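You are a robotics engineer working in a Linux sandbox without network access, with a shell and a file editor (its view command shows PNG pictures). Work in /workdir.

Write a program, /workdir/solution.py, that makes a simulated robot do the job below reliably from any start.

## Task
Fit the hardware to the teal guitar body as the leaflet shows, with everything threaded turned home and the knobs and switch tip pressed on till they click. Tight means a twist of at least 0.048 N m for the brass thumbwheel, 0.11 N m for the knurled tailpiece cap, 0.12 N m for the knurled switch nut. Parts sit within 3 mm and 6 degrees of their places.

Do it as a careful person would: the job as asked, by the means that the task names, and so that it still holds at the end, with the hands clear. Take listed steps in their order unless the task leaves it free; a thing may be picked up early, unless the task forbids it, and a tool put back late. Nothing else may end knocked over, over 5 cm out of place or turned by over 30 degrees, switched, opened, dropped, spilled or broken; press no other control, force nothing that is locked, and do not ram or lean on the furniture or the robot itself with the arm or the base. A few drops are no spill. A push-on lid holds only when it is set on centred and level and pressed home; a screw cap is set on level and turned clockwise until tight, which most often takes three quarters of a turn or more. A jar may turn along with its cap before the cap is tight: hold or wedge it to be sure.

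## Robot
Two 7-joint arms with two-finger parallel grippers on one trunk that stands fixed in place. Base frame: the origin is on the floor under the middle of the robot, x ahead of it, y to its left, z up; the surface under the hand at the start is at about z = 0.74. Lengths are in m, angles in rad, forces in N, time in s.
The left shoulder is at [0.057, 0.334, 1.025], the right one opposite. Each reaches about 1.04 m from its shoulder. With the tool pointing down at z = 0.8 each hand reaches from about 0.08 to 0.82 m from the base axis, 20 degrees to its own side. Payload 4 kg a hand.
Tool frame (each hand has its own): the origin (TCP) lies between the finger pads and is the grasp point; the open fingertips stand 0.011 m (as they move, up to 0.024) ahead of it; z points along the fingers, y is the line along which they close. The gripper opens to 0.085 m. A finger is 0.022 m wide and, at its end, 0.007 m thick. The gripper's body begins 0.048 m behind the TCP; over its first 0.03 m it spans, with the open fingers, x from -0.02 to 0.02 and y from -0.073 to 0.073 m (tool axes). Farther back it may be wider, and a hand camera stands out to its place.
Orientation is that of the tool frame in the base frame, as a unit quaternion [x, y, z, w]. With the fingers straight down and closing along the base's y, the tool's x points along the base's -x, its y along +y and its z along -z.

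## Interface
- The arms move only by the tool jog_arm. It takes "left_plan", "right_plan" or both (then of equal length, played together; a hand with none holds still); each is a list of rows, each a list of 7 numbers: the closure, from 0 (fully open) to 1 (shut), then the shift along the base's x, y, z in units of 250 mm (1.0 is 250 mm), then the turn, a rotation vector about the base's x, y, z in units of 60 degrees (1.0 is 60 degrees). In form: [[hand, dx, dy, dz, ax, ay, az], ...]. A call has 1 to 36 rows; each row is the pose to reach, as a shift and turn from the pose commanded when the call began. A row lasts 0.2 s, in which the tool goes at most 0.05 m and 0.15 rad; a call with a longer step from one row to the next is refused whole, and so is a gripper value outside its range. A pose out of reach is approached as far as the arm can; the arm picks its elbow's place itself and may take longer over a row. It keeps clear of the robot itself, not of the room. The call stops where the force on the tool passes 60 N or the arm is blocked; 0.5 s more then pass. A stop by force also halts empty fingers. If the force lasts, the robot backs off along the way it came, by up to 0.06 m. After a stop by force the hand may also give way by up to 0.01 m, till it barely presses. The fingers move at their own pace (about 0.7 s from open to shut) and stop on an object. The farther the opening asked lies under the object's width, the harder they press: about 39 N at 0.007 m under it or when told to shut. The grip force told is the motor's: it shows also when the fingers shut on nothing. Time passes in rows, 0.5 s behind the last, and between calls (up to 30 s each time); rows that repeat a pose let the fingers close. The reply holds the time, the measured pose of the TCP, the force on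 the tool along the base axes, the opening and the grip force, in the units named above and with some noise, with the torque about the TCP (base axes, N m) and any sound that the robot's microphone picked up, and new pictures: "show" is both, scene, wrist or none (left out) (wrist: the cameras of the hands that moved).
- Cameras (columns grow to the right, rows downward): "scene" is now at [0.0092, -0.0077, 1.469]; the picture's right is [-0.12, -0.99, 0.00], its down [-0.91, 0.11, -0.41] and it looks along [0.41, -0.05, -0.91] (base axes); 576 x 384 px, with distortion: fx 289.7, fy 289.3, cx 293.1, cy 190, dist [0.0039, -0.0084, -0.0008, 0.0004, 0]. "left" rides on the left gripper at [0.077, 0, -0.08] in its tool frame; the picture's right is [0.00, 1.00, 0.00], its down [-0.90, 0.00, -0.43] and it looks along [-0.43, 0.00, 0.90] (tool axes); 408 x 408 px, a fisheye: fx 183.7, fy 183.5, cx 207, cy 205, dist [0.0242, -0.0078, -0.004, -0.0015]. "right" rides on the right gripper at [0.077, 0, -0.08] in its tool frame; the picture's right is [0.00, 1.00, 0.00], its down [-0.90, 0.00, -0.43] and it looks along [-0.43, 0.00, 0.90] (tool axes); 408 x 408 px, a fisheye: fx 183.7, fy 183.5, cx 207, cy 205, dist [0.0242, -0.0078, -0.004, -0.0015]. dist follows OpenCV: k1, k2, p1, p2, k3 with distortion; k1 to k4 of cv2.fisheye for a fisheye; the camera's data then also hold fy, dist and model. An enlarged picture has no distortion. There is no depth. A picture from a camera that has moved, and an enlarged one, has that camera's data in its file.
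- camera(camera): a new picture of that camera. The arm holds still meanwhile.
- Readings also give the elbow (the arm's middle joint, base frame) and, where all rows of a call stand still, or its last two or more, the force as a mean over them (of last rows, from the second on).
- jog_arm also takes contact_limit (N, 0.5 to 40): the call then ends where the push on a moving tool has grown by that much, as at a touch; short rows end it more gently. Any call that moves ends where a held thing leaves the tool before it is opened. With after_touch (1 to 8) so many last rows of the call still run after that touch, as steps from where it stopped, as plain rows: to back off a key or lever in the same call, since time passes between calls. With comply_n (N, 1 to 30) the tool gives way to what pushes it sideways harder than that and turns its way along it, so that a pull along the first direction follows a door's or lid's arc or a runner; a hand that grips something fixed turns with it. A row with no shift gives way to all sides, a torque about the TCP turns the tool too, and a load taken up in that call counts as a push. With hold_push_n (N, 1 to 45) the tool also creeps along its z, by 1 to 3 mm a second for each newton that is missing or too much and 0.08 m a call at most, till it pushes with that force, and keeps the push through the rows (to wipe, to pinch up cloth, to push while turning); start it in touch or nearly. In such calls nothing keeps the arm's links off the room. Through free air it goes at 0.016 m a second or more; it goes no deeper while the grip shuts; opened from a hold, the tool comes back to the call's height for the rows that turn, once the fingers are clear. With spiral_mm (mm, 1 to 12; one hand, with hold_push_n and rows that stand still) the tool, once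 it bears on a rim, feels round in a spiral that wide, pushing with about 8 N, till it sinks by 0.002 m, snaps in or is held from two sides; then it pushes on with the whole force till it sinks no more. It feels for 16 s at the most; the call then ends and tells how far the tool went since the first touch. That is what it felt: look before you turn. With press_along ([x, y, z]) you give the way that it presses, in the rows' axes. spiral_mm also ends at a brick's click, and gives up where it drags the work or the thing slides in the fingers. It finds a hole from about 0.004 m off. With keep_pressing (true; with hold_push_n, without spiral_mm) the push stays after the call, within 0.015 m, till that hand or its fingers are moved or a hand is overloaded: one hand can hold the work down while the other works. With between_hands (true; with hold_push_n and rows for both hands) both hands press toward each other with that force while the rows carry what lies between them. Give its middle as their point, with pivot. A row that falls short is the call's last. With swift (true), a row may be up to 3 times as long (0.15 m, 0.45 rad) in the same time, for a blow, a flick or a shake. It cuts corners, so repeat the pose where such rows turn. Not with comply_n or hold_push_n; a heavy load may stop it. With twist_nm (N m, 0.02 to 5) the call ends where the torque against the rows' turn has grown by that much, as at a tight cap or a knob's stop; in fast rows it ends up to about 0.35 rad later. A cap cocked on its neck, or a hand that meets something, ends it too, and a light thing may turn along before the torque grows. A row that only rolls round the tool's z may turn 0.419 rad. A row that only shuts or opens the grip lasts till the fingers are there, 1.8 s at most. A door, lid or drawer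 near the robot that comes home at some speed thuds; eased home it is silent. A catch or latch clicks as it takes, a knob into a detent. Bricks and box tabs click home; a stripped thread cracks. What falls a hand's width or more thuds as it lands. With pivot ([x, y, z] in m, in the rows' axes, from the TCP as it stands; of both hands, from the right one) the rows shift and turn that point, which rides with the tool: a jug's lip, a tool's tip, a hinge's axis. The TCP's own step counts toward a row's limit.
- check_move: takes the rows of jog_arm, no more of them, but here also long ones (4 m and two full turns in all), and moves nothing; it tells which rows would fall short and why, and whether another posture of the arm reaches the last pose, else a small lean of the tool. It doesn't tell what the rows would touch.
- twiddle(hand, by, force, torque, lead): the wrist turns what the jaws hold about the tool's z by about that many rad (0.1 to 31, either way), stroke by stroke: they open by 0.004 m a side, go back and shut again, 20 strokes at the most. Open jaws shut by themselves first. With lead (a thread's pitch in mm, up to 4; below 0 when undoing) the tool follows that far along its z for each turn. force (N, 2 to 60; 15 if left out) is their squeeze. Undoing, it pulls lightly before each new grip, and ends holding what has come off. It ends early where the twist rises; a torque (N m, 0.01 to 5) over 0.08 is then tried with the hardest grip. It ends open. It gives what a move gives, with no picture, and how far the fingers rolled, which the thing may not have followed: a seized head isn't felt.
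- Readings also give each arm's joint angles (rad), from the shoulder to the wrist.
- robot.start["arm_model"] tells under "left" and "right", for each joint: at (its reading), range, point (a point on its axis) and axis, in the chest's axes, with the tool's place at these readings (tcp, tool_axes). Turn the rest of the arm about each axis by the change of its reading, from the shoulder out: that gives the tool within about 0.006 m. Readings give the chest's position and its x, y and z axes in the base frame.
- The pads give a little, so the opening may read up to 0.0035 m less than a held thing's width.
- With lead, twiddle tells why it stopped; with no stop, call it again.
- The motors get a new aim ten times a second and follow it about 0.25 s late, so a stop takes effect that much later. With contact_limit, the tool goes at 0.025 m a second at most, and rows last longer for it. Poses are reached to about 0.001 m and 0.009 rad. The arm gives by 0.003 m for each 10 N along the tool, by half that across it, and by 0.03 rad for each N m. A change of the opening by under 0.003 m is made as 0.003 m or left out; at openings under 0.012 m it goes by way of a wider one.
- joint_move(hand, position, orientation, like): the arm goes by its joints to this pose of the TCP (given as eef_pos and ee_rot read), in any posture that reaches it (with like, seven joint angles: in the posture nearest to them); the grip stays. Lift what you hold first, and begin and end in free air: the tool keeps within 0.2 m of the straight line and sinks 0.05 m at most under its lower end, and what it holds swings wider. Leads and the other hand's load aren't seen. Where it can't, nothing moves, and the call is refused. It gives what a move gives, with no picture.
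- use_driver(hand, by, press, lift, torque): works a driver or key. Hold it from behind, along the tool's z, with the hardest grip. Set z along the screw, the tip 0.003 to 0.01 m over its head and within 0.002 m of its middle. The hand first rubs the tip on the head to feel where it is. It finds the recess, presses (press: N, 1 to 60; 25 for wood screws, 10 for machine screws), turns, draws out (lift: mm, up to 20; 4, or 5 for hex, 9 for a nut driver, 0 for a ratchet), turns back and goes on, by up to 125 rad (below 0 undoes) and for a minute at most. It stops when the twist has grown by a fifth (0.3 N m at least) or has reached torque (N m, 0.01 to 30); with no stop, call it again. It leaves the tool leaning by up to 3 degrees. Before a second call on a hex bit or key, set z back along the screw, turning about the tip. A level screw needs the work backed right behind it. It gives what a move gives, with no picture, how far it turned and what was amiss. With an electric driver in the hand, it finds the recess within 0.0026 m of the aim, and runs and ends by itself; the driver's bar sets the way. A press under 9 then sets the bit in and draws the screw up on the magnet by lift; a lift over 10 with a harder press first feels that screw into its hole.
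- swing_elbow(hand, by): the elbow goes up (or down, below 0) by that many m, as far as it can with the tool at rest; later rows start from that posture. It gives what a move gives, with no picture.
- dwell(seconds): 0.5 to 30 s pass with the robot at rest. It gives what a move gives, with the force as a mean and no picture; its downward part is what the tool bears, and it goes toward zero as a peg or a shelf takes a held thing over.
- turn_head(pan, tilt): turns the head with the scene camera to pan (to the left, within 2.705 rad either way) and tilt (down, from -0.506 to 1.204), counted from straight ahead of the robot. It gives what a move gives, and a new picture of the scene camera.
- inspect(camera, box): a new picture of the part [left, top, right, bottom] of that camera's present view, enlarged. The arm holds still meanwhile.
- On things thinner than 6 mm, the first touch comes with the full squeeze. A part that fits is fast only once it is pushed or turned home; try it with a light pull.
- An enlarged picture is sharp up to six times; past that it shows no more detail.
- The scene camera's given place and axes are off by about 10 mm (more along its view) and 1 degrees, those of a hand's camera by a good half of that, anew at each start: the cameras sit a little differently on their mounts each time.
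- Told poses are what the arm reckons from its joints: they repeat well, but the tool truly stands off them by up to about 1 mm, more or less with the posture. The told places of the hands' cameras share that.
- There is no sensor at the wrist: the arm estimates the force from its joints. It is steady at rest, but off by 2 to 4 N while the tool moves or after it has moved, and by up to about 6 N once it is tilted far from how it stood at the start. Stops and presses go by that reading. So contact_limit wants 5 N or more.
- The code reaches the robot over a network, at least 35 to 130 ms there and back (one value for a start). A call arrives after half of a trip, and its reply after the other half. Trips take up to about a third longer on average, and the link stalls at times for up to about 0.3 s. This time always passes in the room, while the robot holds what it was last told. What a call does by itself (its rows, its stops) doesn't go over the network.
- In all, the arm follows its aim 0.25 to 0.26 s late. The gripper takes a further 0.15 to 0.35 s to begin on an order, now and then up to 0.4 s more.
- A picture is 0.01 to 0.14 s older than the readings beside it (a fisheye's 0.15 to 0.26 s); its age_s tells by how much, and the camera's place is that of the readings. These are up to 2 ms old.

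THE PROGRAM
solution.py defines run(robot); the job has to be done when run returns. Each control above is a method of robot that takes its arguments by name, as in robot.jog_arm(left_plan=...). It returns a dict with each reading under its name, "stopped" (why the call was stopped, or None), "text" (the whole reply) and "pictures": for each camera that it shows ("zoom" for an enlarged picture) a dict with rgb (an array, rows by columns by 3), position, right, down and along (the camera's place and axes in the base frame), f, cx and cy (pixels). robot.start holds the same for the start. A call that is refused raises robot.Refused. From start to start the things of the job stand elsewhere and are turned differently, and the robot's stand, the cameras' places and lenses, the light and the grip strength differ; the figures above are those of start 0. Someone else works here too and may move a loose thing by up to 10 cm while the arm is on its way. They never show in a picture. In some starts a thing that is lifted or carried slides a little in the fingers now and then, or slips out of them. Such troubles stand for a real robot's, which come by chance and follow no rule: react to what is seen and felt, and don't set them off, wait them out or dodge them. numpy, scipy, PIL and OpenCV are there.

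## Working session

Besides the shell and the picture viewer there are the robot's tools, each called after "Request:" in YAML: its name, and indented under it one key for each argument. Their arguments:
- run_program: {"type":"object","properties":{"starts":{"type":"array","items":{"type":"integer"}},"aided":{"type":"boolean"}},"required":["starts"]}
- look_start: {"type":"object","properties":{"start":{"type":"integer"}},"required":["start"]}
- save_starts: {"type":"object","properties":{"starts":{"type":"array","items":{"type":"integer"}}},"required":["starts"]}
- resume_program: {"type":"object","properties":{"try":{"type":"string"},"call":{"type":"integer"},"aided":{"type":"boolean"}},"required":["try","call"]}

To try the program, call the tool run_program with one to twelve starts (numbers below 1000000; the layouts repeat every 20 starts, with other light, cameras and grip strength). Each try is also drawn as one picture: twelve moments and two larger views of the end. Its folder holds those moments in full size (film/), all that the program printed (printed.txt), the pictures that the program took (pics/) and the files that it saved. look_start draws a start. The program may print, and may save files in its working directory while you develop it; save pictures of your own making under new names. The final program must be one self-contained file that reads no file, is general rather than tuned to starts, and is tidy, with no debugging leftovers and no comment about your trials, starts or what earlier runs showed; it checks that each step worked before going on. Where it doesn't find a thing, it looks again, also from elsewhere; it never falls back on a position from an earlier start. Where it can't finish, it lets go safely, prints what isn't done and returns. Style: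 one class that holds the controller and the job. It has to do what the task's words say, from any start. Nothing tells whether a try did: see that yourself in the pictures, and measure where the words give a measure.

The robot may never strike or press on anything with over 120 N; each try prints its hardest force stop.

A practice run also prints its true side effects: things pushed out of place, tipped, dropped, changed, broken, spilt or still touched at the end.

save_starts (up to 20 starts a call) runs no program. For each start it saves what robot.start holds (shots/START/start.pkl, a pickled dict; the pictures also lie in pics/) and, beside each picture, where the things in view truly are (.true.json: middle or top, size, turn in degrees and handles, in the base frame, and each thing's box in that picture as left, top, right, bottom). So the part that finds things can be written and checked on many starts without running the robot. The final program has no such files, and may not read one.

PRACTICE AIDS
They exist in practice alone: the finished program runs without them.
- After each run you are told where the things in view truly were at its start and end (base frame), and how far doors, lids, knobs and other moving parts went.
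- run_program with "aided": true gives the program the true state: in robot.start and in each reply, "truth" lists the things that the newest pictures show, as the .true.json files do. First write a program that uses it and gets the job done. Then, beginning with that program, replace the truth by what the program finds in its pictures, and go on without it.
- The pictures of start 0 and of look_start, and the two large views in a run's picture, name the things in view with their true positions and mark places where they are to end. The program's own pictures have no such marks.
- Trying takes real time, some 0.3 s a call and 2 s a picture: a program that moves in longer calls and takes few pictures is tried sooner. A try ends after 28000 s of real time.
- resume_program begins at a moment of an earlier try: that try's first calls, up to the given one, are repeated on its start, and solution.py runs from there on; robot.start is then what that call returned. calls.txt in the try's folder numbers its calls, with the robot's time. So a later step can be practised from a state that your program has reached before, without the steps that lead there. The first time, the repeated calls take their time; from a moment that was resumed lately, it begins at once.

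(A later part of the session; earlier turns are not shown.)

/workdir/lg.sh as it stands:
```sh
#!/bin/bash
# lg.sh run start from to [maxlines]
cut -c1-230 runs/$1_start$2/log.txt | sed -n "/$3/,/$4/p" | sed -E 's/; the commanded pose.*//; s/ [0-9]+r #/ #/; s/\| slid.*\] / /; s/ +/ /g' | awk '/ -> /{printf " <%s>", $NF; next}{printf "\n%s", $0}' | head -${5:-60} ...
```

Request:
run_program:
  starts: [20,21,22,23,24,25,26,27,28,29,30,31]

```text
start 20: the program ran to its end; ended at 1993 s after 1116 calls; force stops 0; side effects: none; picture: runs/033_start20/film.png
truly, at the start (base frame, m): teal guitar body middle [0.465, -0.015, 0.774], turned -90.0 degrees; grey foam pad middle [0.405, -0.308, 0.754], turned 0.0 degrees; silver neck pickup middle [0.486, -0.323, 0.762], turned 0.0 degrees; cream pickup ring middle [0.61, -0.304, 0.752], turned 163.0 degrees; grey foam pad middle [0.386, -0.475, 0.751], turned 126.0 degrees; black bridge pickup middle [0.483, -0.492, 0.754], turned 99.0 degrees; cream pickup ring middle [0.589, -0.452, 0.752], turned -140.0 degrees; saddle bridge middle [0.505, 0.36, 0.754], turned 0.0 degrees; tailpiece bar middle [0.607, 0.379, 0.755], turned 92.0 degrees; round jack plate middle [0.599, 0.271, 0.761], turned 66.0 degrees; cream switch washer middle [0.335, -0.29, 0.756], turned 180.0 degrees; brass thumbwheel middle [0.43, 0.405, 0.757], turned 180.0 degrees; knurled tailpiece cap middle [0.488, 0.234, 0.755], turned -131.0 degrees; brass thumbwheel middle [0.43, 0.355, 0.757], turned 180.0 degrees; knurled tailpiece cap middle [0.474, 0.301, 0.755], turned -26.0 degrees; black volume knob middle [0.556, 0.439, 0.753], turned -9.0 degrees
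truly, at the end (base frame, m): teal guitar body middle [0.465, -0.013, 0.774], turned -90.0 degrees; grey foam pad middle [0.467, 0.017, 0.764], turned -90.0 degrees; silver neck pickup middle [0.466, -0.07, 0.784], turned -91.0 degrees; cream pickup ring middle [0.467, 0.017, 0.788], turned 90.0 degrees; grey foam pad middle [0.466, -0.069, 0.764], turned 90.0 degrees; black bridge pickup middle [0.467, 0.017, 0.784], turned 89.0 degrees; cream pickup ring middle [0.466, -0.069, 0.788], turned -91.0 degrees; saddle bridge middle [0.466, 0.069, 0.798], turned 90.0 degrees; tailpiece bar middle [0.467, 0.117, 0.794], turned 90.0 degrees; round jack plate middle [0.395, 0.161, 0.777], turned 52.0 degrees; cream switch washer middle [0.373, -0.072, 0.785], turned 46.0 degrees; brass thumbwheel middle [0.429, 0.069, 0.79], turned 119.0 degrees; knurled tailpiece cap middle [0.426, 0.117, 0.808], turned -96.0 degrees; brass thumbwheel middle [0.503, 0.069, 0.79], turned 149.0 degrees; knurled tailpiece cap middle [0.508, 0.116, 0.808], turned -46.0 degrees; black volume knob middle [0.375, -0.02, 0.795], turned 9.0 degrees
failed seats [] reached 19

start 21: the program ran to its end; ended at 2138 s after 1224 calls; force stops 0; side effects: none; picture: runs/033_start21/film.png
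truly, at the start (base frame, m): teal guitar body middle [0.465, 0.142, 0.774], turned -89.0 degrees; grey foam pad middle [0.405, -0.158, 0.754], turned 0.0 degrees; silver neck pickup middle [0.49, -0.158, 0.762], turned 0.0 degrees; cream pickup ring middle [0.578, -0.155, 0.752], turned 0.0 degrees; grey foam pad middle [0.343, -0.309, 0.754], turned 110.0 degrees; black bridge pickup middle [0.49, -0.262, 0.762], turned 0.0 degrees; cream pickup ring middle [0.577, -0.279, 0.752], turned 35.0 degrees; saddle bridge middle [0.505, 0.51, 0.754], turned 0.0 degrees; tailpiece bar middle [0.607, 0.487, 0.755], turned 177.0 degrees; round jack plate middle [0.683, 0.432, 0.753], turned 134.0 degrees; cream switch washer middle [0.335, -0.14, 0.756], turned 180.0 degrees; brass thumbwheel middle [0.43, 0.555, 0.757], turned 180.0 degrees; knurled tailpiece cap middle [0.405, 0.447, 0.755], turned -144.0 degrees; brass thumbwheel middle [0.43, 0.505, 0.757], turned 180.0 degrees; knurled tailpiece cap middle [0.48, 0.438, 0.755], turned 177.0 degrees; black volume knob middle [0.396, 0.577, 0.756], turned -2.0 degrees
truly, at the end (base frame, m): teal guitar body middle [0.466, 0.146, 0.774], turned -89.0 degrees; grey foam pad middle [0.468, 0.09, 0.764], turned -90.0 degrees; silver neck pickup middle [0.467, 0.09, 0.784], turned -89.0 degrees; cream pickup ring middle [0.468, 0.09, 0.788], turned -89.0 degrees; grey foam pad middle [0.466, 0.176, 0.764], turned -89.0 degrees; black bridge pickup middle [0.466, 0.176, 0.784], turned -89.0 degrees; cream pickup ring middle [0.466, 0.177, 0.788], turned 91.0 degrees; saddle bridge middle [0.465, 0.229, 0.798], turned -89.0 degrees; tailpiece bar middle [0.464, 0.276, 0.794], turned 91.0 degrees; round jack plate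 middle [0.391, 0.319, 0.777], turned 133.0 degrees; cream switch washer middle [0.375, 0.085, 0.785], turned -52.0 degrees; brass thumbwheel middle [0.502, 0.229, 0.79], turned 67.0 degrees; knurled tailpiece cap middle [0.423, 0.276, 0.808], turned -140.0 degrees; brass thumbwheel middle [0.428, 0.228, 0.79], turned 153.0 degrees; knurled tailpiece cap middle [0.505, 0.277, 0.808], turned 134.0 degrees; black volume knob middle [0.361, 0.184, 0.795], turned -138.0 degrees
failed seats [] reached 19

start 22: the program ran to its end; ended at 2206 s after 1231 calls; force stops 0; side effects: none; picture: runs/033_start22/film.png
truly, at the start (base frame, m): teal guitar body middle [0.515, -0.015, 0.774], turned -90.0 degrees; grey foam pad middle [0.457, -0.309, 0.754], turned 2.0 degrees; silver neck pickup middle [0.541, -0.271, 0.762], turned 87.0 degrees; cream pickup ring middle [0.659, -0.312, 0.752], turned 170.0 degrees; grey foam pad middle [0.427, -0.406, 0.754], turned 166.0 degrees; black bridge pickup middle [0.58, -0.502, 0.754], turned 13.0 degrees; cream pickup ring middle [0.682, -0.459, 0.75], turned -87.0 degrees; saddle bridge middle [0.551, 0.359, 0.754], turned -3.0 degrees; tailpiece bar middle [0.637, 0.409, 0.755], turned -30.0 degrees; round jack plate middle [0.617, 0.254, 0.761], turned 65.0 degrees; cream switch washer middle [0.386, -0.294, 0.756], turned -178.0 degrees; brass thumbwheel middle [0.479, 0.408, 0.757], turned 177.0 degrees; knurled tailpiece cap middle [0.499, 0.306, 0.755], turned 132.0 degrees; brass thumbwheel middle [0.476, 0.358, 0.757], turned 177.0 degrees; knurled tailpiece cap middle [0.494, 0.225, 0.748], turned 176.0 degrees; black volume knob middle [0.428, 0.428, 0.756], turned -43.0 degrees
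truly, at the end (base frame, m): teal guitar body middle [0.517, -0.026, 0.774], turned -90.0 degrees; silver neck pickup middle [0.518, -0.082, 0.784], turned 90.0 degrees; cream pickup ring middle [0.518, 0.004, 0.788], turned 90.0 degrees; black bridge pickup middle [0.518, 0.005, 0.784], turned 90.0 degrees; cream pickup ring middle [0.518, -0.082, 0.788], turned -90.0 degrees; saddle bridge middle [0.518, 0.056, 0.798], turned 90.0 degrees; tailpiece bar middle [0.518, 0.105, 0.794], turned -90.0 degrees; round jack plate middle [0.446, 0.148, 0.777], turned 51.0 degrees; cream switch washer middle [0.425, -0.086, 0.785], turned 90.0 degrees; brass thumbwheel middle [0.555, 0.056, 0.79], turned 98.0 degrees; knurled tailpiece cap middle [0.559, 0.104, 0.808], turned 86.0 degrees; brass thumbwheel middle [0.481, 0.056, 0.79], turned 148.0 degrees; knurled tailpiece cap middle [0.477, 0.104, 0.808], turned -131.0 degrees; black volume knob middle [0.414, 0.013, 0.795], turned -102.0 degrees; black volume knob middle [0.428, -0.034, 0.795], turned 158.0 degrees; orange tone knob middle [0.404, 0.108, 0.795], turned -81.0 degrees
failed seats [] reached 19

start 23: the program ran to its end; ended at 2163 s after 1179 calls; force stops 0; side effects: none; picture: runs/033_start23/film.png
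truly, at the start (base frame, m): teal guitar body middle [0.504, 0.088, 0.774], turned -90.0 degrees; grey foam pad middle [0.455, -0.208, 0.754], turned 0.0 degrees; silver neck pickup middle [0.515, -0.191, 0.762], turned 166.0 degrees; cream pickup ring middle [0.608, -0.227, 0.752], turned -5.0 degrees; grey foam pad middle [0.422, -0.352, 0.754], turned -70.0 degrees; black bridge pickup middle [0.54, -0.411, 0.754], turned 178.0 degrees; cream pickup ring middle [0.649, -0.367, 0.749], turned 105.0 degrees; saddle bridge middle [0.564, 0.487, 0.754], turned -170.0 degrees; tailpiece bar middle [0.653, 0.422, 0.755], turned 154.0 degrees; round jack plate middle [0.59, 0.365, 0.761], turned -180.0 degrees; cream switch washer middle [0.385, -0.19, 0.756], turned 180.0 degrees; brass thumbwheel middle [0.48, 0.505, 0.757], turned -180.0 degrees; knurled tailpiece cap middle [0.455, 0.392, 0.755], turned -14.0 degrees; brass thumbwheel middle [0.48, 0.455, 0.757], turned 180.0 degrees; knurled tailpiece cap middle [0.54, 0.375, 0.755], turned 166.0 degrees; black volume knob middle [0.409, 0.538, 0.753], turned 38.0 degrees
truly, at the end (base frame, m): teal guitar body middle [0.503, 0.092, 0.774], turned -90.0 degrees; grey foam pad middle [0.504, 0.036, 0.764], turned 90.0 degrees; silver neck pickup middle [0.504, 0.036, 0.784], turned 90.0 degrees; cream pickup ring middle [0.504, 0.123, 0.788], turned -90.0 degrees; grey foam pad middle [0.503, 0.123, 0.764], turned -90.0 degrees; black bridge pickup middle [0.504, 0.123, 0.784], turned 90.0 degrees; cream pickup ring middle [0.504, 0.036, 0.788], turned 90.0 degrees; saddle bridge middle [0.59, 0.49, 0.754], turned 0.0 degrees; tailpiece bar middle [0.502, 0.223, 0.794], turned 90.0 degrees; round jack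 plate middle [0.43, 0.266, 0.777], turned 163.0 degrees; cream switch washer middle [0.411, 0.031, 0.785], turned 108.0 degrees; brass thumbwheel middle [0.466, 0.174, 0.79], turned 137.0 degrees; knurled tailpiece cap middle [0.462, 0.222, 0.808], turned -40.0 degrees; brass thumbwheel middle [0.54, 0.174, 0.79], turned 151.0 degrees; knurled tailpiece cap middle [0.544, 0.222, 0.808], turned 139.0 degrees; black volume knob middle [0.413, 0.084, 0.795], turned -94.0 degrees
failed seats [9] reached 19

start 24: the program ran to its end; ended at 1901 s after 1044 calls; force stops 0; side effects: none; picture: runs/033_start24/film.png
truly, at the start (base frame, m): teal guitar body middle [0.455, 0.076, 0.774], turned -89.0 degrees; grey foam pad middle [0.405, -0.208, 0.754], turned 0.0 degrees; silver neck pickup middle [0.49, -0.208, 0.762], turned 0.0 degrees; cream pickup ring middle [0.578, -0.205, 0.752], turned 0.0 degrees; grey foam pad middle [0.322, -0.373, 0.752], turned -22.0 degrees; black bridge pickup middle [0.498, -0.347, 0.762], turned -111.0 degrees; cream pickup ring middle [0.624, -0.316, 0.752], turned 17.0 degrees; saddle bridge middle [0.494, 0.475, 0.754], turned -30.0 degrees; tailpiece bar middle [0.597, 0.487, 0.755], turned -166.0 degrees; round jack plate middle [0.634, 0.353, 0.753], turned 74.0 degrees; cream switch washer middle [0.335, -0.19, 0.756], turned 180.0 degrees; brass thumbwheel middle [0.43, 0.505, 0.757], turned 180.0 degrees; brass thumbwheel middle [0.43, 0.455, 0.757], turned 180.0 degrees; knurled tailpiece cap middle [0.39, 0.373, 0.755], turned -36.0 degrees; black volume knob middle [0.35, 0.508, 0.756], turned 180.0 degrees; black volume knob middle [0.35, 0.404, 0.756], turned 180.0 degrees
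truly, at the end (base frame, m): teal guitar body middle [0.455, 0.077, 0.774], turned -89.0 degrees; grey foam pad middle [0.455, 0.107, 0.764], turned -89.0 degrees; silver neck pickup middle [0.456, 0.022, 0.784], turned -90.0 degrees; cream pickup ring middle [0.455, 0.108, 0.788], turned -89.0 degrees; grey foam pad middle [0.455, 0.023, 0.764], turned 90.0 degrees; black bridge pickup middle [0.455, 0.107, 0.784], turned -89.0 degrees; cream pickup ring middle [0.457, 0.022, 0.788], turned -90.0 degrees; saddle bridge middle [0.454, 0.159, 0.798], turned -89.0 degrees; tailpiece bar middle [0.453, 0.208, 0.794], turned -89.0 degrees; round jack plate middle [0.382, 0.25, 0.777], turned 14.0 degrees; cream switch washer middle [0.363, 0.016, 0.785], turned 126.0 degrees; brass thumbwheel middle [0.491, 0.16, 0.79], turned 135.0 degrees; knurled tailpiece cap middle [0.412, 0.207, 0.808], turned -58.0 degrees; brass thumbwheel middle [0.417, 0.159, 0.79], turned 136.0 degrees; knurled tailpiece cap middle [0.494, 0.208, 0.808], turned -63.0 degrees; black volume knob middle [0.365, 0.068, 0.795], turned 30.0 degrees
failed seats [] reached 19

start 25: the program ran to its end; ended at 2325 s after 1292 calls; force stops 0; side effects: none; picture: runs/033_start25/film.png
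truly, at the start (base frame, m): teal guitar body middle [0.569, -0.014, 0.774], turned -88.0 degrees; grey foam pad middle [0.503, -0.281, 0.754], turned -110.0 degrees; silver neck pickup middle [0.59, -0.308, 0.762], turned 0.0 degrees; cream pickup ring middle [0.678, -0.305, 0.752], turned 0.0 degrees; grey foam pad middle [0.448, -0.469, 0.752], turned 125.0 degrees; black bridge pickup middle [0.595, -0.493, 0.758], turned -167.0 degrees; cream pickup ring middle [0.678, -0.415, 0.752], turned 0.0 degrees; saddle bridge middle [0.617, 0.434, 0.754], turned -40.0 degrees; tailpiece bar middle [0.711, 0.341, 0.755], turned 5.0 degrees; round jack plate middle [0.712, 0.248, 0.761], turned -77.0 degrees; cream switch washer middle [0.435, -0.29, 0.756], turned 180.0 degrees; brass thumbwheel middle [0.53, 0.405, 0.757], turned 180.0 degrees; knurled tailpiece cap middle [0.577, 0.308, 0.755], turned -8.0 degrees; brass thumbwheel middle [0.53, 0.355, 0.757], turned 180.0 degrees; knurled tailpiece cap middle [0.568, 0.263, 0.755], turned -144.0 degrees; black volume knob middle [0.623, 0.362, 0.756], turned -2.0 degrees
truly, at the end (base frame, m): teal guitar body middle [0.567, -0.023, 0.774], turned -88.0 degrees; silver neck pickup middle [0.57, -0.079, 0.784], turned -89.0 degrees; cream pickup ring middle [0.568, 0.007, 0.788], turned -88.0 degrees; black bridge pickup middle [0.567, 0.007, 0.784], turned 92.0 degrees; cream pickup ring middle [0.569, -0.079, 0.788], turned -88.0 degrees; saddle bridge middle [0.565, 0.059, 0.798], turned -88.0 degrees; tailpiece bar middle [0.564, 0.107, 0.794], turned 92.0 degrees; round jack plate middle [0.492, 0.149, 0.777], turned -76.0 degrees; cream switch washer middle [0.477, -0.085, 0.785], turned -166.0 degrees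; knurled tailpiece cap middle [0.605, 0.108, 0.808], turned -128.0 degrees; brass thumbwheel middle [0.528, 0.058, 0.79], turned -98.0 degrees; knurled tailpiece cap middle [0.523, 0.106, 0.808], turned 139.0 degrees; black volume knob middle [0.462, 0.013, 0.795], turned -70.0 degrees; black volume knob middle [0.478, -0.034, 0.795], turned 102.0 degrees; orange tone knob middle [0.447, 0.06, 0.795], turned -53.0 degrees; orange tone knob middle [0.45, 0.108, 0.795], turned 21.0 degrees
failed seats [] reached 19

start 26: the program ran to its end; ended at 2754 s after 1652 calls; force stops 0; side effects: none; picture: runs/033_start26/film.png
truly, at the start (base frame, m): teal guitar body middle [0.428, 0.041, 0.774], turned -91.0 degrees; grey foam pad middle [0.416, -0.262, 0.754], turned -87.0 degrees; silver neck pickup middle [0.484, -0.259, 0.762], turned 2.0 degrees; cream pickup ring middle [0.626, -0.259, 0.751], turned 74.0 degrees; grey foam pad middle [0.379, -0.412, 0.754], turned 128.0 degrees; black bridge pickup middle [0.486, -0.351, 0.762], turned 120.0 degrees; cream pickup ring middle [0.598, -0.358, 0.752], turned -135.0 degrees; saddle bridge middle [0.505, 0.41, 0.754], turned 0.0 degrees; tailpiece bar middle [0.595, 0.375, 0.755], turned 7.0 degrees; round jack plate middle [0.678, 0.332, 0.753], turned -38.0 degrees; cream switch washer middle [0.328, -0.247, 0.756], turned -178.0 degrees; brass thumbwheel middle [0.43, 0.455, 0.757], turned 180.0 degrees; knurled tailpiece cap middle [0.456, 0.358, 0.755], turned -23.0 degrees; brass thumbwheel middle [0.43, 0.405, 0.757], turned -180.0 degrees; knurled tailpiece cap middle [0.495, 0.305, 0.755], turned 76.0 degrees; black volume knob middle [0.554, 0.46, 0.756], turned 153.0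 degrees
truly, at the end (base frame, m): teal guitar body middle [0.418, 0.029, 0.774], turned -90.0 degrees; silver neck pickup middle [0.419, -0.027, 0.784], turned -91.0 degrees; cream pickup ring middle [0.419, -0.027, 0.788], turned 89.0 degrees; black bridge pickup middle [0.419, 0.059, 0.784], turned 89.0 degrees; cream pickup ring middle [0.419, 0.059, 0.788], turned -91.0 degrees; saddle bridge middle [0.418, 0.111, 0.798], turned 90.0 degrees; tailpiece bar middle [0.419, 0.159, 0.794], turned 90.0 degrees; round jack plate middle [0.348, 0.204, 0.777], turned -32.0 degrees; cream switch washer middle [0.325, -0.03, 0.785], turned -176.0 degrees; brass thumbwheel middle [0.382, 0.111, 0.79], turned 135.0 degrees; knurled tailpiece cap middle [0.46, 0.159, 0.808], turned -71.0 degrees; brass thumbwheel middle [0.456, 0.111, 0.79], turned 134.0 degrees; knurled tailpiece cap middle [0.378, 0.159, 0.808], turned 29.0 degrees; black volume knob middle [0.315, 0.069, 0.795], turned 141.0 degrees; black volume knob middle [0.328, 0.022, 0.795], turned 137.0 degrees; orange tone knob middle [0.305, 0.164, 0.795], turned 32.0 degrees
failed seats [] reached 19

start 27: the program ran to its end; ended at 2296 s after 1334 calls; force stops 0; side effects: none; picture: runs/033_start27/film.png
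truly, at the start (base frame, m): teal guitar body middle [0.565, -0.015, 0.774], turned -90.0 degrees; grey foam pad middle [0.505, -0.308, 0.754], turned 0.0 degrees; silver neck pickup middle [0.59, -0.308, 0.762], turned 0.0 degrees; cream pickup ring middle [0.721, -0.29, 0.752], turned -55.0 degrees; grey foam pad middle [0.505, -0.462, 0.754], turned -159.0 degrees; black bridge pickup middle [0.602, -0.51, 0.754], turned -17.0 degrees; cream pickup ring middle [0.678, -0.415, 0.752], turned 0.0 degrees; saddle bridge middle [0.63, 0.426, 0.754], turned 11.0 degrees; tailpiece bar middle [0.753, 0.361, 0.749], turned 156.0 degrees; round jack plate middle [0.75, 0.237, 0.752], turned 144.0 degrees; cream switch washer middle [0.435, -0.29, 0.756], turned 180.0 degrees; brass thumbwheel middle [0.53, 0.405, 0.757], turned 180.0 degrees; knurled tailpiece cap middle [0.487, 0.289, 0.755], turned -126.0 degrees; brass thumbwheel middle [0.53, 0.355, 0.757], turned 180.0 degrees; knurled tailpiece cap middle [0.602, 0.213, 0.748], turned -175.0 degrees; black volume knob middle [0.439, 0.357, 0.756], turned -25.0 degrees
truly, at the end (base frame, m): teal guitar body middle [0.568, -0.028, 0.774], turned -90.0 degrees; silver neck pickup middle [0.569, -0.084, 0.784], turned -90.0 degrees; cream pickup ring middle [0.569, -0.084, 0.788], turned -90.0 degrees; black bridge pickup middle [0.568, 0.002, 0.784], turned -90.0 degrees; cream pickup ring middle [0.568, 0.002, 0.788], turned -90.0 degrees; saddle bridge middle [0.568, 0.053, 0.798], turned 90.0 degrees; tailpiece bar middle [0.568, 0.102, 0.794], turned 90.0 degrees; round jack plate middle [0.496, 0.145, 0.777], turned 67.0 degrees; cream switch washer middle [0.476, -0.088, 0.785], turned 10.0 degrees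; brass thumbwheel middle [0.604, 0.054, 0.79], turned 150.0 degrees; knurled tailpiece cap middle [0.608, 0.102, 0.808], turned -165.0 degrees; brass thumbwheel middle [0.53, 0.053, 0.79], turned 21.0 degrees; knurled tailpiece cap middle [0.526, 0.101, 0.808], turned 95.0 degrees; black volume knob middle [0.478, -0.037, 0.795], turned -68.0 degrees; black volume knob middle [0.464, 0.01, 0.795], turned 175.0 degrees; orange tone knob middle [0.449, 0.057, 0.795], turned -101.0 degrees
failed seats [] reached 19

start 28: the program ran to its end; ended at 2852 s after 1506 calls; force stops 0; side effects: none; picture: runs/033_start28/film.png
truly, at the start (base frame, m): teal guitar body middle [0.575, -0.013, 0.774], turned -91.0 degrees; grey foam pad middle [0.506, -0.292, 0.754], turned -103.0 degrees; silver neck pickup middle [0.59, -0.308, 0.762], turned 0.0 degrees; cream pickup ring middle [0.688, -0.301, 0.752], turned -143.0 degrees; grey foam pad middle [0.474, -0.437, 0.754], turned -173.0 degrees; black bridge pickup middle [0.547, -0.51, 0.754], turned -19.0 degrees; cream pickup ring middle [0.7, -0.436, 0.752], turned -45.0 degrees; saddle bridge middle [0.605, 0.36, 0.754], turned 0.0 degrees; tailpiece bar middle [0.739, 0.419, 0.75], turned 174.0 degrees; round jack plate middle [0.624, 0.278, 0.761], turned 6.0 degrees; cream switch washer middle [0.435, -0.29, 0.756], turned -180.0 degrees; brass thumbwheel middle [0.53, 0.405, 0.757], turned -180.0 degrees; knurled tailpiece cap middle [0.506, 0.289, 0.755], turned 44.0 degrees; brass thumbwheel middle [0.53, 0.355, 0.757], turned -180.0 degrees; knurled tailpiece cap middle [0.579, 0.282, 0.755], turned -154.0 degrees; black volume knob middle [0.485, 0.439, 0.753], turned -19.0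 degrees
truly, at the end (base frame, m): teal guitar body middle [0.573, -0.014, 0.774], turned -92.0 degrees; grey foam pad middle [0.572, -0.07, 0.764], turned -92.0 degrees; silver neck pickup middle [0.596, -0.204, 0.759], turned 25.0 degrees; cream pickup ring middle [0.575, 0.015, 0.788], turned 88.0 degrees; grey foam pad middle [0.574, 0.015, 0.764], turned -92.0 degrees; black bridge pickup middle [0.575, 0.016, 0.784], turned 88.0 degrees; cream pickup ring middle [0.573, -0.071, 0.788], turned -92.0 degrees; saddle bridge middle [0.576, 0.068, 0.798], turned 89.0 degrees; tailpiece bar middle [0.577, 0.116, 0.794], turned -92.0 degrees; round jack plate middle [0.506, 0.161, 0.777], turned 2.0 degrees; cream switch washer middle [0.479, -0.071, 0.785], turned 126.0 degrees; brass thumbwheel middle [0.612, 0.067, 0.79], turned 133.0 degrees; knurled tailpiece cap middle [0.536, 0.117, 0.808], turned -5.0 degrees; brass thumbwheel middle [0.538, 0.069, 0.79], turned 149.0 degrees; knurled tailpiece cap middle [0.618, 0.115, 0.808], turned -174.0 degrees; black volume knob middle [0.483, -0.02, 0.795], turned 11.0 degrees
failed seats [3] reached 19

start 29: the program ran to its end; ended at 2442 s after 1474 calls; force stops 0; side effects: none; picture: runs/033_start29/film.png
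truly, at the start (base frame, m): teal guitar body middle [0.509, 0.129, 0.774], turned -89.0 degrees; grey foam pad middle [0.456, -0.147, 0.754], turned -67.0 degrees; silver neck pickup middle [0.54, -0.158, 0.762], turned 0.0 degrees; cream pickup ring middle [0.628, -0.155, 0.752], turned 0.0 degrees; grey foam pad middle [0.461, -0.323, 0.751], turned -65.0 degrees; black bridge pickup middle [0.55, -0.295, 0.762], turned 148.0 degrees; cream pickup ring middle [0.653, -0.294, 0.752], turned 36.0 degrees; saddle bridge middle [0.555, 0.51, 0.754], turned 0.0 degrees; tailpiece bar middle [0.663, 0.533, 0.755], turned 146.0 degrees; round jack plate middle [0.739, 0.437, 0.753], turned -177.0 degrees; cream switch washer middle [0.385, -0.14, 0.756], turned 180.0 degrees; brass thumbwheel middle [0.48, 0.555, 0.757], turned 180.0 degrees; knurled tailpiece cap middle [0.536, 0.444, 0.755], turned -105.0 degrees; brass thumbwheel middle [0.48, 0.505, 0.757], turned 180.0 degrees; knurled tailpiece cap middle [0.38, 0.369, 0.748], turned 172.0 degrees; black volume knob middle [0.588, 0.53, 0.756], turned 177.0 degrees
truly, at the end (base frame, m): teal guitar body middle [0.508, 0.131, 0.774], turned -89.0 degrees; silver neck pickup middle [0.51, 0.075, 0.784], turned -89.0 degrees; cream pickup ring middle [0.508, 0.162, 0.788], turned -89.0 degrees; black bridge pickup middle [0.508, 0.161, 0.784], turned 91.0 degrees; cream pickup ring middle [0.509, 0.076, 0.788], turned 91.0 degrees; saddle bridge middle [0.507, 0.214, 0.798], turned -89.0 degrees; tailpiece bar middle [0.505, 0.262, 0.794], turned 91.0 degrees; round jack plate middle [0.433, 0.304, 0.777], turned 163.0 degrees; cream switch washer middle [0.417, 0.07, 0.785], turned -59.0 degrees; knurled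 tailpiece cap middle [0.547, 0.262, 0.808], turned -150.0 degrees; brass thumbwheel middle [0.47, 0.213, 0.79], turned 151.0 degrees; knurled tailpiece cap middle [0.465, 0.261, 0.808], turned -116.0 degrees; black volume knob middle [0.404, 0.168, 0.795], turned 134.0 degrees; black volume knob middle [0.418, 0.122, 0.795], turned -168.0 degrees; orange tone knob middle [0.389, 0.215, 0.795], turned 103.0 degrees; orange tone knob middle [0.392, 0.263, 0.795], turned 23.0 degrees
failed seats [] reached 19

start 30: the program ran to its end; ended at 1906 s after 1057 calls; force stops 0; side effects: none; picture: runs/033_start30/film.png
truly, at the start (base frame, m): teal guitar body middle [0.459, 0.083, 0.774], turned -87.0 degrees; grey foam pad middle [0.405, -0.208, 0.754], turned 0.0 degrees; silver neck pickup middle [0.49, -0.208, 0.762], turned 0.0 degrees; cream pickup ring middle [0.578, -0.205, 0.752], turned 0.0 degrees; grey foam pad middle [0.326, -0.311, 0.754], turned -76.0 degrees; black bridge pickup middle [0.488, -0.37, 0.761], turned 27.0 degrees; cream pickup ring middle [0.588, -0.362, 0.751], turned 81.0 degrees; saddle bridge middle [0.531, 0.453, 0.754], turned 3.0 degrees; tailpiece bar middle [0.621, 0.399, 0.755], turned -49.0 degrees; round jack plate middle [0.54, 0.365, 0.761], turned 180.0 degrees; cream switch washer middle [0.335, -0.19, 0.756], turned 180.0 degrees; brass thumbwheel middle [0.43, 0.505, 0.757], turned 180.0 degrees; knurled tailpiece cap middle [0.477, 0.417, 0.755], turned -17.0 degrees; brass thumbwheel middle [0.43, 0.455, 0.757], turned 180.0 degrees; knurled tailpiece cap middle [0.479, 0.337, 0.755], turned -90.0 degrees; black volume knob middle [0.331, 0.456, 0.756], turned -110.0 degrees
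truly, at the end (base frame, m): teal guitar body middle [0.457, 0.085, 0.774], turned -87.0 degrees; grey foam pad middle [0.457, 0.115, 0.764], turned -87.0 degrees; silver neck pickup middle [0.461, 0.029, 0.784], turned -87.0 degrees; cream pickup ring middle [0.457, 0.115, 0.788], turned -87.0 degrees; grey foam pad middle [0.462, 0.029, 0.764], turned -86.0 degrees; black bridge pickup middle [0.457, 0.115, 0.784], turned 93.0 degrees; cream pickup ring middle [0.461, 0.029, 0.788], turned 93.0 degrees; saddle bridge middle [0.454, 0.167, 0.798], turned 93.0 degrees; tailpiece bar middle [0.45, 0.216, 0.794], turned -87.0 degrees; round jack plate middle [0.377, 0.255, 0.777], turned 165.0 degrees; cream switch washer middle [0.368, 0.021, 0.785], turned 156.0 degrees; brass thumbwheel middle [0.49, 0.169, 0.79], turned 148.0 degrees; knurled tailpiece cap middle [0.492, 0.217, 0.808], turned 69.0 degrees; brass thumbwheel middle [0.416, 0.165, 0.79], turned 137.0 degrees; knurled tailpiece cap middle [0.41, 0.213, 0.808], turned -88.0 degrees; black volume knob middle [0.368, 0.072, 0.795], turned 178.0 degrees
failed seats [] reached 19

start 31: the program ran to its end; ended at 2462 s after 1441 calls; force stops 0; side effects: none; picture: runs/033_start31/film.png
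truly, at the start (base frame, m): teal guitar body middle [0.597, 0.083, 0.774], turned -93.0 degrees; grey foam pad middle [0.555, -0.208, 0.754], turned 0.0 degrees; silver neck pickup middle [0.619, -0.208, 0.762], turned -28.0 degrees; cream pickup ring middle [0.728, -0.205, 0.752], turned 0.0 degrees; grey foam pad middle [0.555, -0.312, 0.754], turned 0.0 degrees; black bridge pickup middle [0.613, -0.371, 0.76], turned 165.0 degrees; cream pickup ring middle [0.771, -0.32, 0.752], turned 75.0 degrees; saddle bridge middle [0.65, 0.447, 0.754], turned -90.0 degrees; tailpiece bar middle [0.741, 0.539, 0.754], turned 149.0 degrees; round jack plate middle [0.727, 0.348, 0.761], turned 128.0 degrees; cream switch washer middle [0.485, -0.19, 0.756], turned 180.0 degrees; brass thumbwheel middle [0.58, 0.505, 0.757], turned 180.0 degrees; knurled tailpiece cap middle [0.623, 0.352, 0.755], turned -155.0 degrees; brass thumbwheel middle [0.58, 0.455, 0.757], turned 180.0 degrees; knurled tailpiece cap middle [0.533, 0.423, 0.755], turned -87.0 degrees; black volume knob middle [0.624, 0.52, 0.756], turned -41.0 degrees
truly, at the end (base frame, m): teal guitar body middle [0.597, 0.084, 0.774], turned -93.0 degrees; grey foam pad middle [0.594, 0.028, 0.764], turned 85.0 degrees; silver neck pickup middle [0.594, 0.028, 0.784], turned -93.0 degrees; cream pickup ring middle [0.599, 0.114, 0.788], turned 87.0 degrees; grey foam pad middle [0.599, 0.113, 0.764], turned -93.0 degrees; black bridge pickup middle [0.599, 0.113, 0.784], turned 87.0 degrees; cream pickup ring middle [0.594, 0.029, 0.788], turned 87.0 degrees; saddle bridge middle [0.601, 0.165, 0.798], turned -93.0 degrees; tailpiece bar middle [0.604, 0.213, 0.794], turned 87.0 degrees; round jack plate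 middle [0.535, 0.261, 0.777], turned 113.0 degrees; cream switch washer middle [0.503, 0.029, 0.785], turned -132.0 degrees; brass thumbwheel middle [0.639, 0.163, 0.79], turned 147.0 degrees; knurled tailpiece cap middle [0.563, 0.216, 0.808], turned 169.0 degrees; brass thumbwheel middle [0.565, 0.168, 0.79], turned 148.0 degrees; knurled tailpiece cap middle [0.645, 0.211, 0.808], turned -134.0 degrees; black volume knob middle [0.495, 0.128, 0.795], turned -82.0 degrees
failed seats [] reached 19
```

```bash
cd /workdir; for s in $(seq 20 31); do echo -n "$s: "; grep RESULT runs/033_start$s/log.txt | awk '{n=NF; if ($(n-2)>1 && ($(n-2)>2 || $(n-5)=="plain" || $(n-4)=="False")) printf "%s:%s:%s:%s(%ds) ", $5, $(n-5), $(n-4), $(n-2), $n}'; tail -1 runs/033_start$s/log.txt | cut -c1-22; done; cat runs/033_start*/log.txt | grep -c INJECT;  cat runs/033_start*/log.txt | grep SETBACK | cut -d']' -f2- | sed -E 's/the (foam pad|black pickup|silver pickup|pickup ring|thumbwheel|tailpiece cap|tailpiece|saddle bridge|jack plate|switch washer|switch nut|amber knob|black knob|switch tip)/X/' | cut -c1-90 | sort | uniq -c | sort -rn
```

```text
20: 1:drop:True:3(119s) 3:drop:True:3(100s) 4:drop:True:4(159s) 11:drop:True:3(182s) [1990s 2923r #1115] RE
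21: 11:drop:True:3(178s) 17:drop:True:3(129s) 19:drop:True:5(275s) [2134s 2934r #1223] RE
22: 1:drop:True:4(93s) 11:drop:True:6(324s) 15:drop:True:4(176s) 16:drop:True:4(158s) 19:plain:True:3(112s) [2202s 3001r #1230] RE
23: 0:drop:True:3(115s) 9:drop:False:14(496s) 19:drop:True:3(109s) [2159s 2922r #1178] RE
24: 4:drop:True:3(103s) 11:plain:True:2(166s) [1898s 2536r #1043] RE
25: 3:plain:True:3(108s) 5:drop:True:3(126s) 7:drop:True:6(313s) 11:drop:True:5(283s) 17:drop:True:3(107s) 18:plain:True:2(97s) [2321s 3155r #1291] RE
26: 11:drop:True:3(174s) 12:drop:True:6(477s) 13:drop:True:8(613s) [2749s 3644r #1651] RE
27: 1:plain:True:3(91s) 3:drop:True:3(96s) 7:drop:True:9(496s) 11:drop:True:3(160s) 12:plain:True:2(76s) [2293s 3081r #1333] RE
28: 2:drop:True:3(292s) 3:drop:False:14(612s) 8:plain:True:2(77s) 18:drop:True:3(135s) 19:plain:True:6(293s) [2848s 4581r #1505] RE
29: 4:drop:True:5(186s) 11:drop:True:7(435s) 13:drop:True:3(92s) 18:drop:True:6(278s) [2439s 3425r #1473] RE
30: 10:drop:True:5(268s) [1902s 2718r #1056] RE
31: 13:drop:True:8(673s) 16:drop:True:3(124s) [2458s 3376r #1440] RE
108
    108  SETBACK injected drop 
     17  SETBACK X isn't in its place 
     15  SETBACK X isn't where it was expected 
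      9  SETBACK X was missed 
      8  SETBACK X has moved 
      6  SETBACK there was no room for the fingers at X 
      6  SETBACK X slipped out of the fingers 
      5  SETBACK X wasn't found 
      5  SETBACK X lies the other way round 
      3  SETBACK X slides over its thread and must be turned over 
      1  SETBACK X has something in the fingers' way 
      1  SETBACK X didn't go on 
```

```bash
cd /workdir; ./lg.sh 033 23 "===== saddle" "RESULT 9" 60 | cut -c1-210
```

```text
[824s #494] ===== saddle bridge 9
[830s #500] target [0.01 0.22 0.19] -0.07 fit 0.74 <071_target>
[838s #506] examined saddle bridge [563.13 488.6 753.09] [-0.04 0.34 -1.46] tilt 0.00 fit 0.78 colour 0.00 <072_examine>
[844s #509] hover [ 0.33 -0.22 0.17] fit 0.77 yaw, tip -1.39 [-0. 0. -0.] cost 0.42 (23.5, 13.5) True depth 10.50 <073_hover>
[847s #511] gripped 14.00 39.00 short -0.68 [ 0.03 0.14 0.49 0.05 -0.1 -0.17]
[848s #512] INJECT saddle bridge row 5 of 17 at [ 36.68 267.86 14.97]
[851s #514] SETBACK injected drop 
[864s #526] found saddle bridge [560.88 396.44 752.49] tilt 155.88 fit 0.85 effort 2 <074_search>
[901s #532] examined saddle bridge [560.71 396.64 752.28] [-0.17 0.2 -0.21] tilt 155.34 fit 0.82 colour 0.00 <075_examine>
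[908s #535] hover [ 0.04 -0.18 0.05] fit 0.72 yaw, tip -1.46 [-0.43 0.01 0. ] cost 61.40 (17.9, 13.5) False depth 5.00 <076_hover>
[910s #537] gripped 14.00 38.70 short -0.37 [-0.25 0.36 0.05 0.07 -0.14 -0.02]
[911s #538] setting down saddle bridge lean 0.14 tilt 180.00 fall 0.00 yaw, tip 1.57 [0. 0. 0.] [589.36 487.09 779.21] cost 2.17
[920s #541] touched down 0.38 [0.031, 0.918, 0.588, 1.461, -0.585, 0.939, -0.845] 14.00 [-0.8, 0.4, 1.2]
[935s #550] examined saddle bridge [586.09 491.68 749.86] [-3.53 -0.6 -2.63] tilt 169.28 fit 0.71 colour 0.00 <077_examine>
[948s #554] hover [ 0.46 -0.36 -0.06] fit 0.79 yaw, tip 1.57 [-0.19 -0. -0. ] cost 59.43 (23.5, 13.5) False depth 5.00 <078_hover>
[950s #556] gripped 14.40 39.00 short -0.41 [-0.29 1.28 -1.37 -0.07 0.02 -0.1 ]
[951s #557] setting down saddle bridge lean 0.02 tilt 180.00 fall 0.00 yaw, tip -1.57 [-0. -0. -0.] [589.36 491.63 780.63] cost 2.16
[960s #560] touched down -0.74 [-0.374, 0.871, -0.138, 1.431, 0.141, 0.852, 1.765] 14.40 [1.1, 1.7, -1.9]
[968s #568] examined saddle bridge [588.94 491.51 752.79] [-0.15 0.11 0.3 ] tilt 180.00 fit 0.85 colour 0.00 <079_examine>
[974s #571] hover [ 0.53 -0.35 0.47] fit 0.84 yaw, tip -1.57 [-0. 0. -0.] cost 57.97 (23.5, 13.5) False depth 8.00 <080_hover>
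[977s #573] gripped 14.00 38.70 short 0.12 [-0.01 -0.43 0.24 0.05 0. -0.06]
[978s #574] setting down saddle bridge lean 0.00 tilt 180.00 fall 0.00 yaw, tip 1.57 [-0. -0. 0.] [589.36 491.33 776.02] cost 2.16
[987s #577] touched down 0.76 [0.044, 0.934, 0.625, 1.457, -0.62, 0.951, -0.82] 14.00 [-1.4, 0.8, 1.8]
[1000s #586] examined saddle bridge [589.88 490.91 752.33] [-0.03 -0.3 -0.16] tilt 180.00 fit 0.83 colour 0.00 <081_examine>
[1007s #589] hover [0.05 0.19 0. ] fit 0.10 yaw, tip -1.57 [-0. 0. -0.] cost 57.97 (23.5, 13.5) False depth 8.00 <082_hover>
[1007s #589] SETBACK the saddle bridge has moved 
[1021s #598] examined saddle bridge [589.87 486. 753.64] [-0.01 -4.9 1.31] tilt 0.00 fit 0.12 colour 0.00 <083_examine>
[1021s #598] SETBACK the saddle bridge isn't where it was expected 
[1037s #609] found saddle bridge [548.15 463.15 753.92] tilt 156.95 fit 0.73 effort 2 <084_search>
[1075s #615] examined saddle bridge [548.11 463.24 752.51] [-0.05 0.1 -1.41] tilt 154.55 fit 0.79 colour 0.00 <085_examine>
[1083s #618] hover [-0.28 -0.15 0.19] fit 0.91 yaw, tip 1.59 [-0.44 -0. 0. ] cost 64.75 (17.9, 13.5) False depth 5.00 <086_hover>
[1086s #620] gripped 14.00 39.00 short 0.28 [-0.2 0.45 -0.33 -0.04 0.17 0.06]
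[1086s #621] setting down saddle bridge lean 0.17 tilt 180.00 fall 0.00 yaw, tip -1.57 [ 0. -0. -0.] [589.36 491.53 779.59] cost 2.16
[1096s #624] touched down 0.86 [-0.449, 0.883, -0.267, 1.433, 0.267, 0.862, 1.667] 14.00 [-0.6, -0.4, 1.3]
[1109s #633] examined saddle bridge [589.04 492.76 753.15] [-0.09 1.46 0.66] tilt 180.00 fit 0.77 colour 0.00 <087_examine>
[1115s #636] hover [ 0.09 -0.25 -0.12] fit 0.81 yaw, tip 1.58 [-0. 0. -0.] cost 57.98 (23.5, 13.5) False depth 8.00 <088_hover>
[1118s #638] gripped 14.00 39.00 short 0.52 [-0.05 0.02 -0.52 -0.01 -0.05 -0.01]
[1119s #639] setting down saddle bridge lean 0.05 tilt 180.00 fall 0.00 yaw, tip -1.57 [ 0. 0. -0.] [589.36 491.39 776.78] cost 2.29
[1127s #642] touched down 0.24 [-0.475, 0.897, -0.321, 1.429, 0.332, 0.867, 1.625] 14.00 [0.3, -1.1, -2.1]
[1140s #651] examined saddle bridge [590.03 491.54 753.4 ] [ 0.48 -0.18 0.91] tilt 180.00 fit 0.77 colour 0.00 <089_examine>
[1147s #654] hover [-0.16 0.12 -0.08] fit 0.79 yaw, tip 1.57 [-0. 0. -0.] cost 57.98 (23.5, 13.5) False depth 8.00 <090_hover>
[1150s #656] gripped 14.00 38.70 short -0.19 [-0.07 0.26 -1. -0.1 0.03 0.07]
[1151s #657] setting down saddle bridge lean 0.03 tilt 180.00 fall 0.00 yaw, tip -1.57 [ 0. -0. -0.] [589.36 491.4 777.26] cost 2.16
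[1159s #660] touched down 0.43 [-0.501, 0.906, -0.374, 1.429, 0.382, 0.876, 1.585] 14.00 [0.7, 0.2, 0.8]
[1173s #669] examined saddle bridge [590.36 492.03 752.97] [0.48 0.57 0.48] tilt 180.00 fit 0.75 colour 0.00 <091_examine>
[1180s #672] hover [-0.39 -0.15 0.12] fit 0.81 yaw, tip 1.57 [-0. -0. 0.] cost 57.98 (23.5, 13.5) False depth 8.00 <092_hover>
[1183s #674] gripped 14.00 39.00 short -0.19 [-0.1 0.42 -0.11 -0.17 -0.02 -0.01]
[1184s #675] setting down saddle bridge lean 0.02 tilt 180.00 fall 0.00 yaw, tip -1.57 [ 0. 0. -0.] [589.36 491.43 776.37] cost 2.16
[1193s #678] touched down 0.31 [-0.529, 0.916, -0.424, 1.433, 0.436, 0.885, 1.543] 14.00 [-2.0, 1.5, 0.8]
[1206s #687] examined saddle bridge [589.97 492.12 753.16] [0.58 1.21 0.67] tilt 180.00 fit 0.78 colour 0.00 <093_examine>
[1213s #690] hover [-0.04 -0.07 -0.09] fit 0.83 yaw, tip 1.58 [-0. 0. -0.] cost 57.98 (23.5, 13.5) False depth 8.00 <094_hover>
[1215s #692] gripped 14.00 38.40 short -0.14 [ 0.14 0.01 -0.56 -0.41 0.04 -0.04]
[1216s #693] setting down saddle bridge lean 0.04 tilt 180.00 fall 0.00 yaw, tip -1.57 [-0. -0. -0.] [589.36 491.19 776.82] cost 2.16
[1225s #696] touched down 0.48 [-0.559, 0.93, -0.482, 1.428, 0.494, 0.904, 1.506] 14.00 [-0.2, 0.4, 0.7]
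[1238s #705] examined saddle bridge [589.67 492.67 753.37] [0.28 1.1 0.88] tilt 180.00 fit 0.77 colour 0.00 <095_examine>
[1244s #708] hover [-0.17 0.21 0.17] fit 0.81 yaw, tip 1.57 [-0. 0. 0.] cost 57.97 (23.5, 13.5) False depth 8.00 <096_hover>
[1247s #710] gripped 14.00 38.60 short 0.59 [-0.3 0.45 -0.58 -0.17 0.15 -0.05]
[1249s #711] setting down saddle bridge lean 0.15 tilt 180.00 fall 0.00 yaw, tip -1.57 [-0. -0. -0.] [589.36 491.63 776.84] cost 2.16
[1257s #714] touched down 1.06 [-0.574, 0.937, -0.515, 1.426, 0.524, 0.916, 1.482] 14.00 [0.2, 0.9, 2.6]
```

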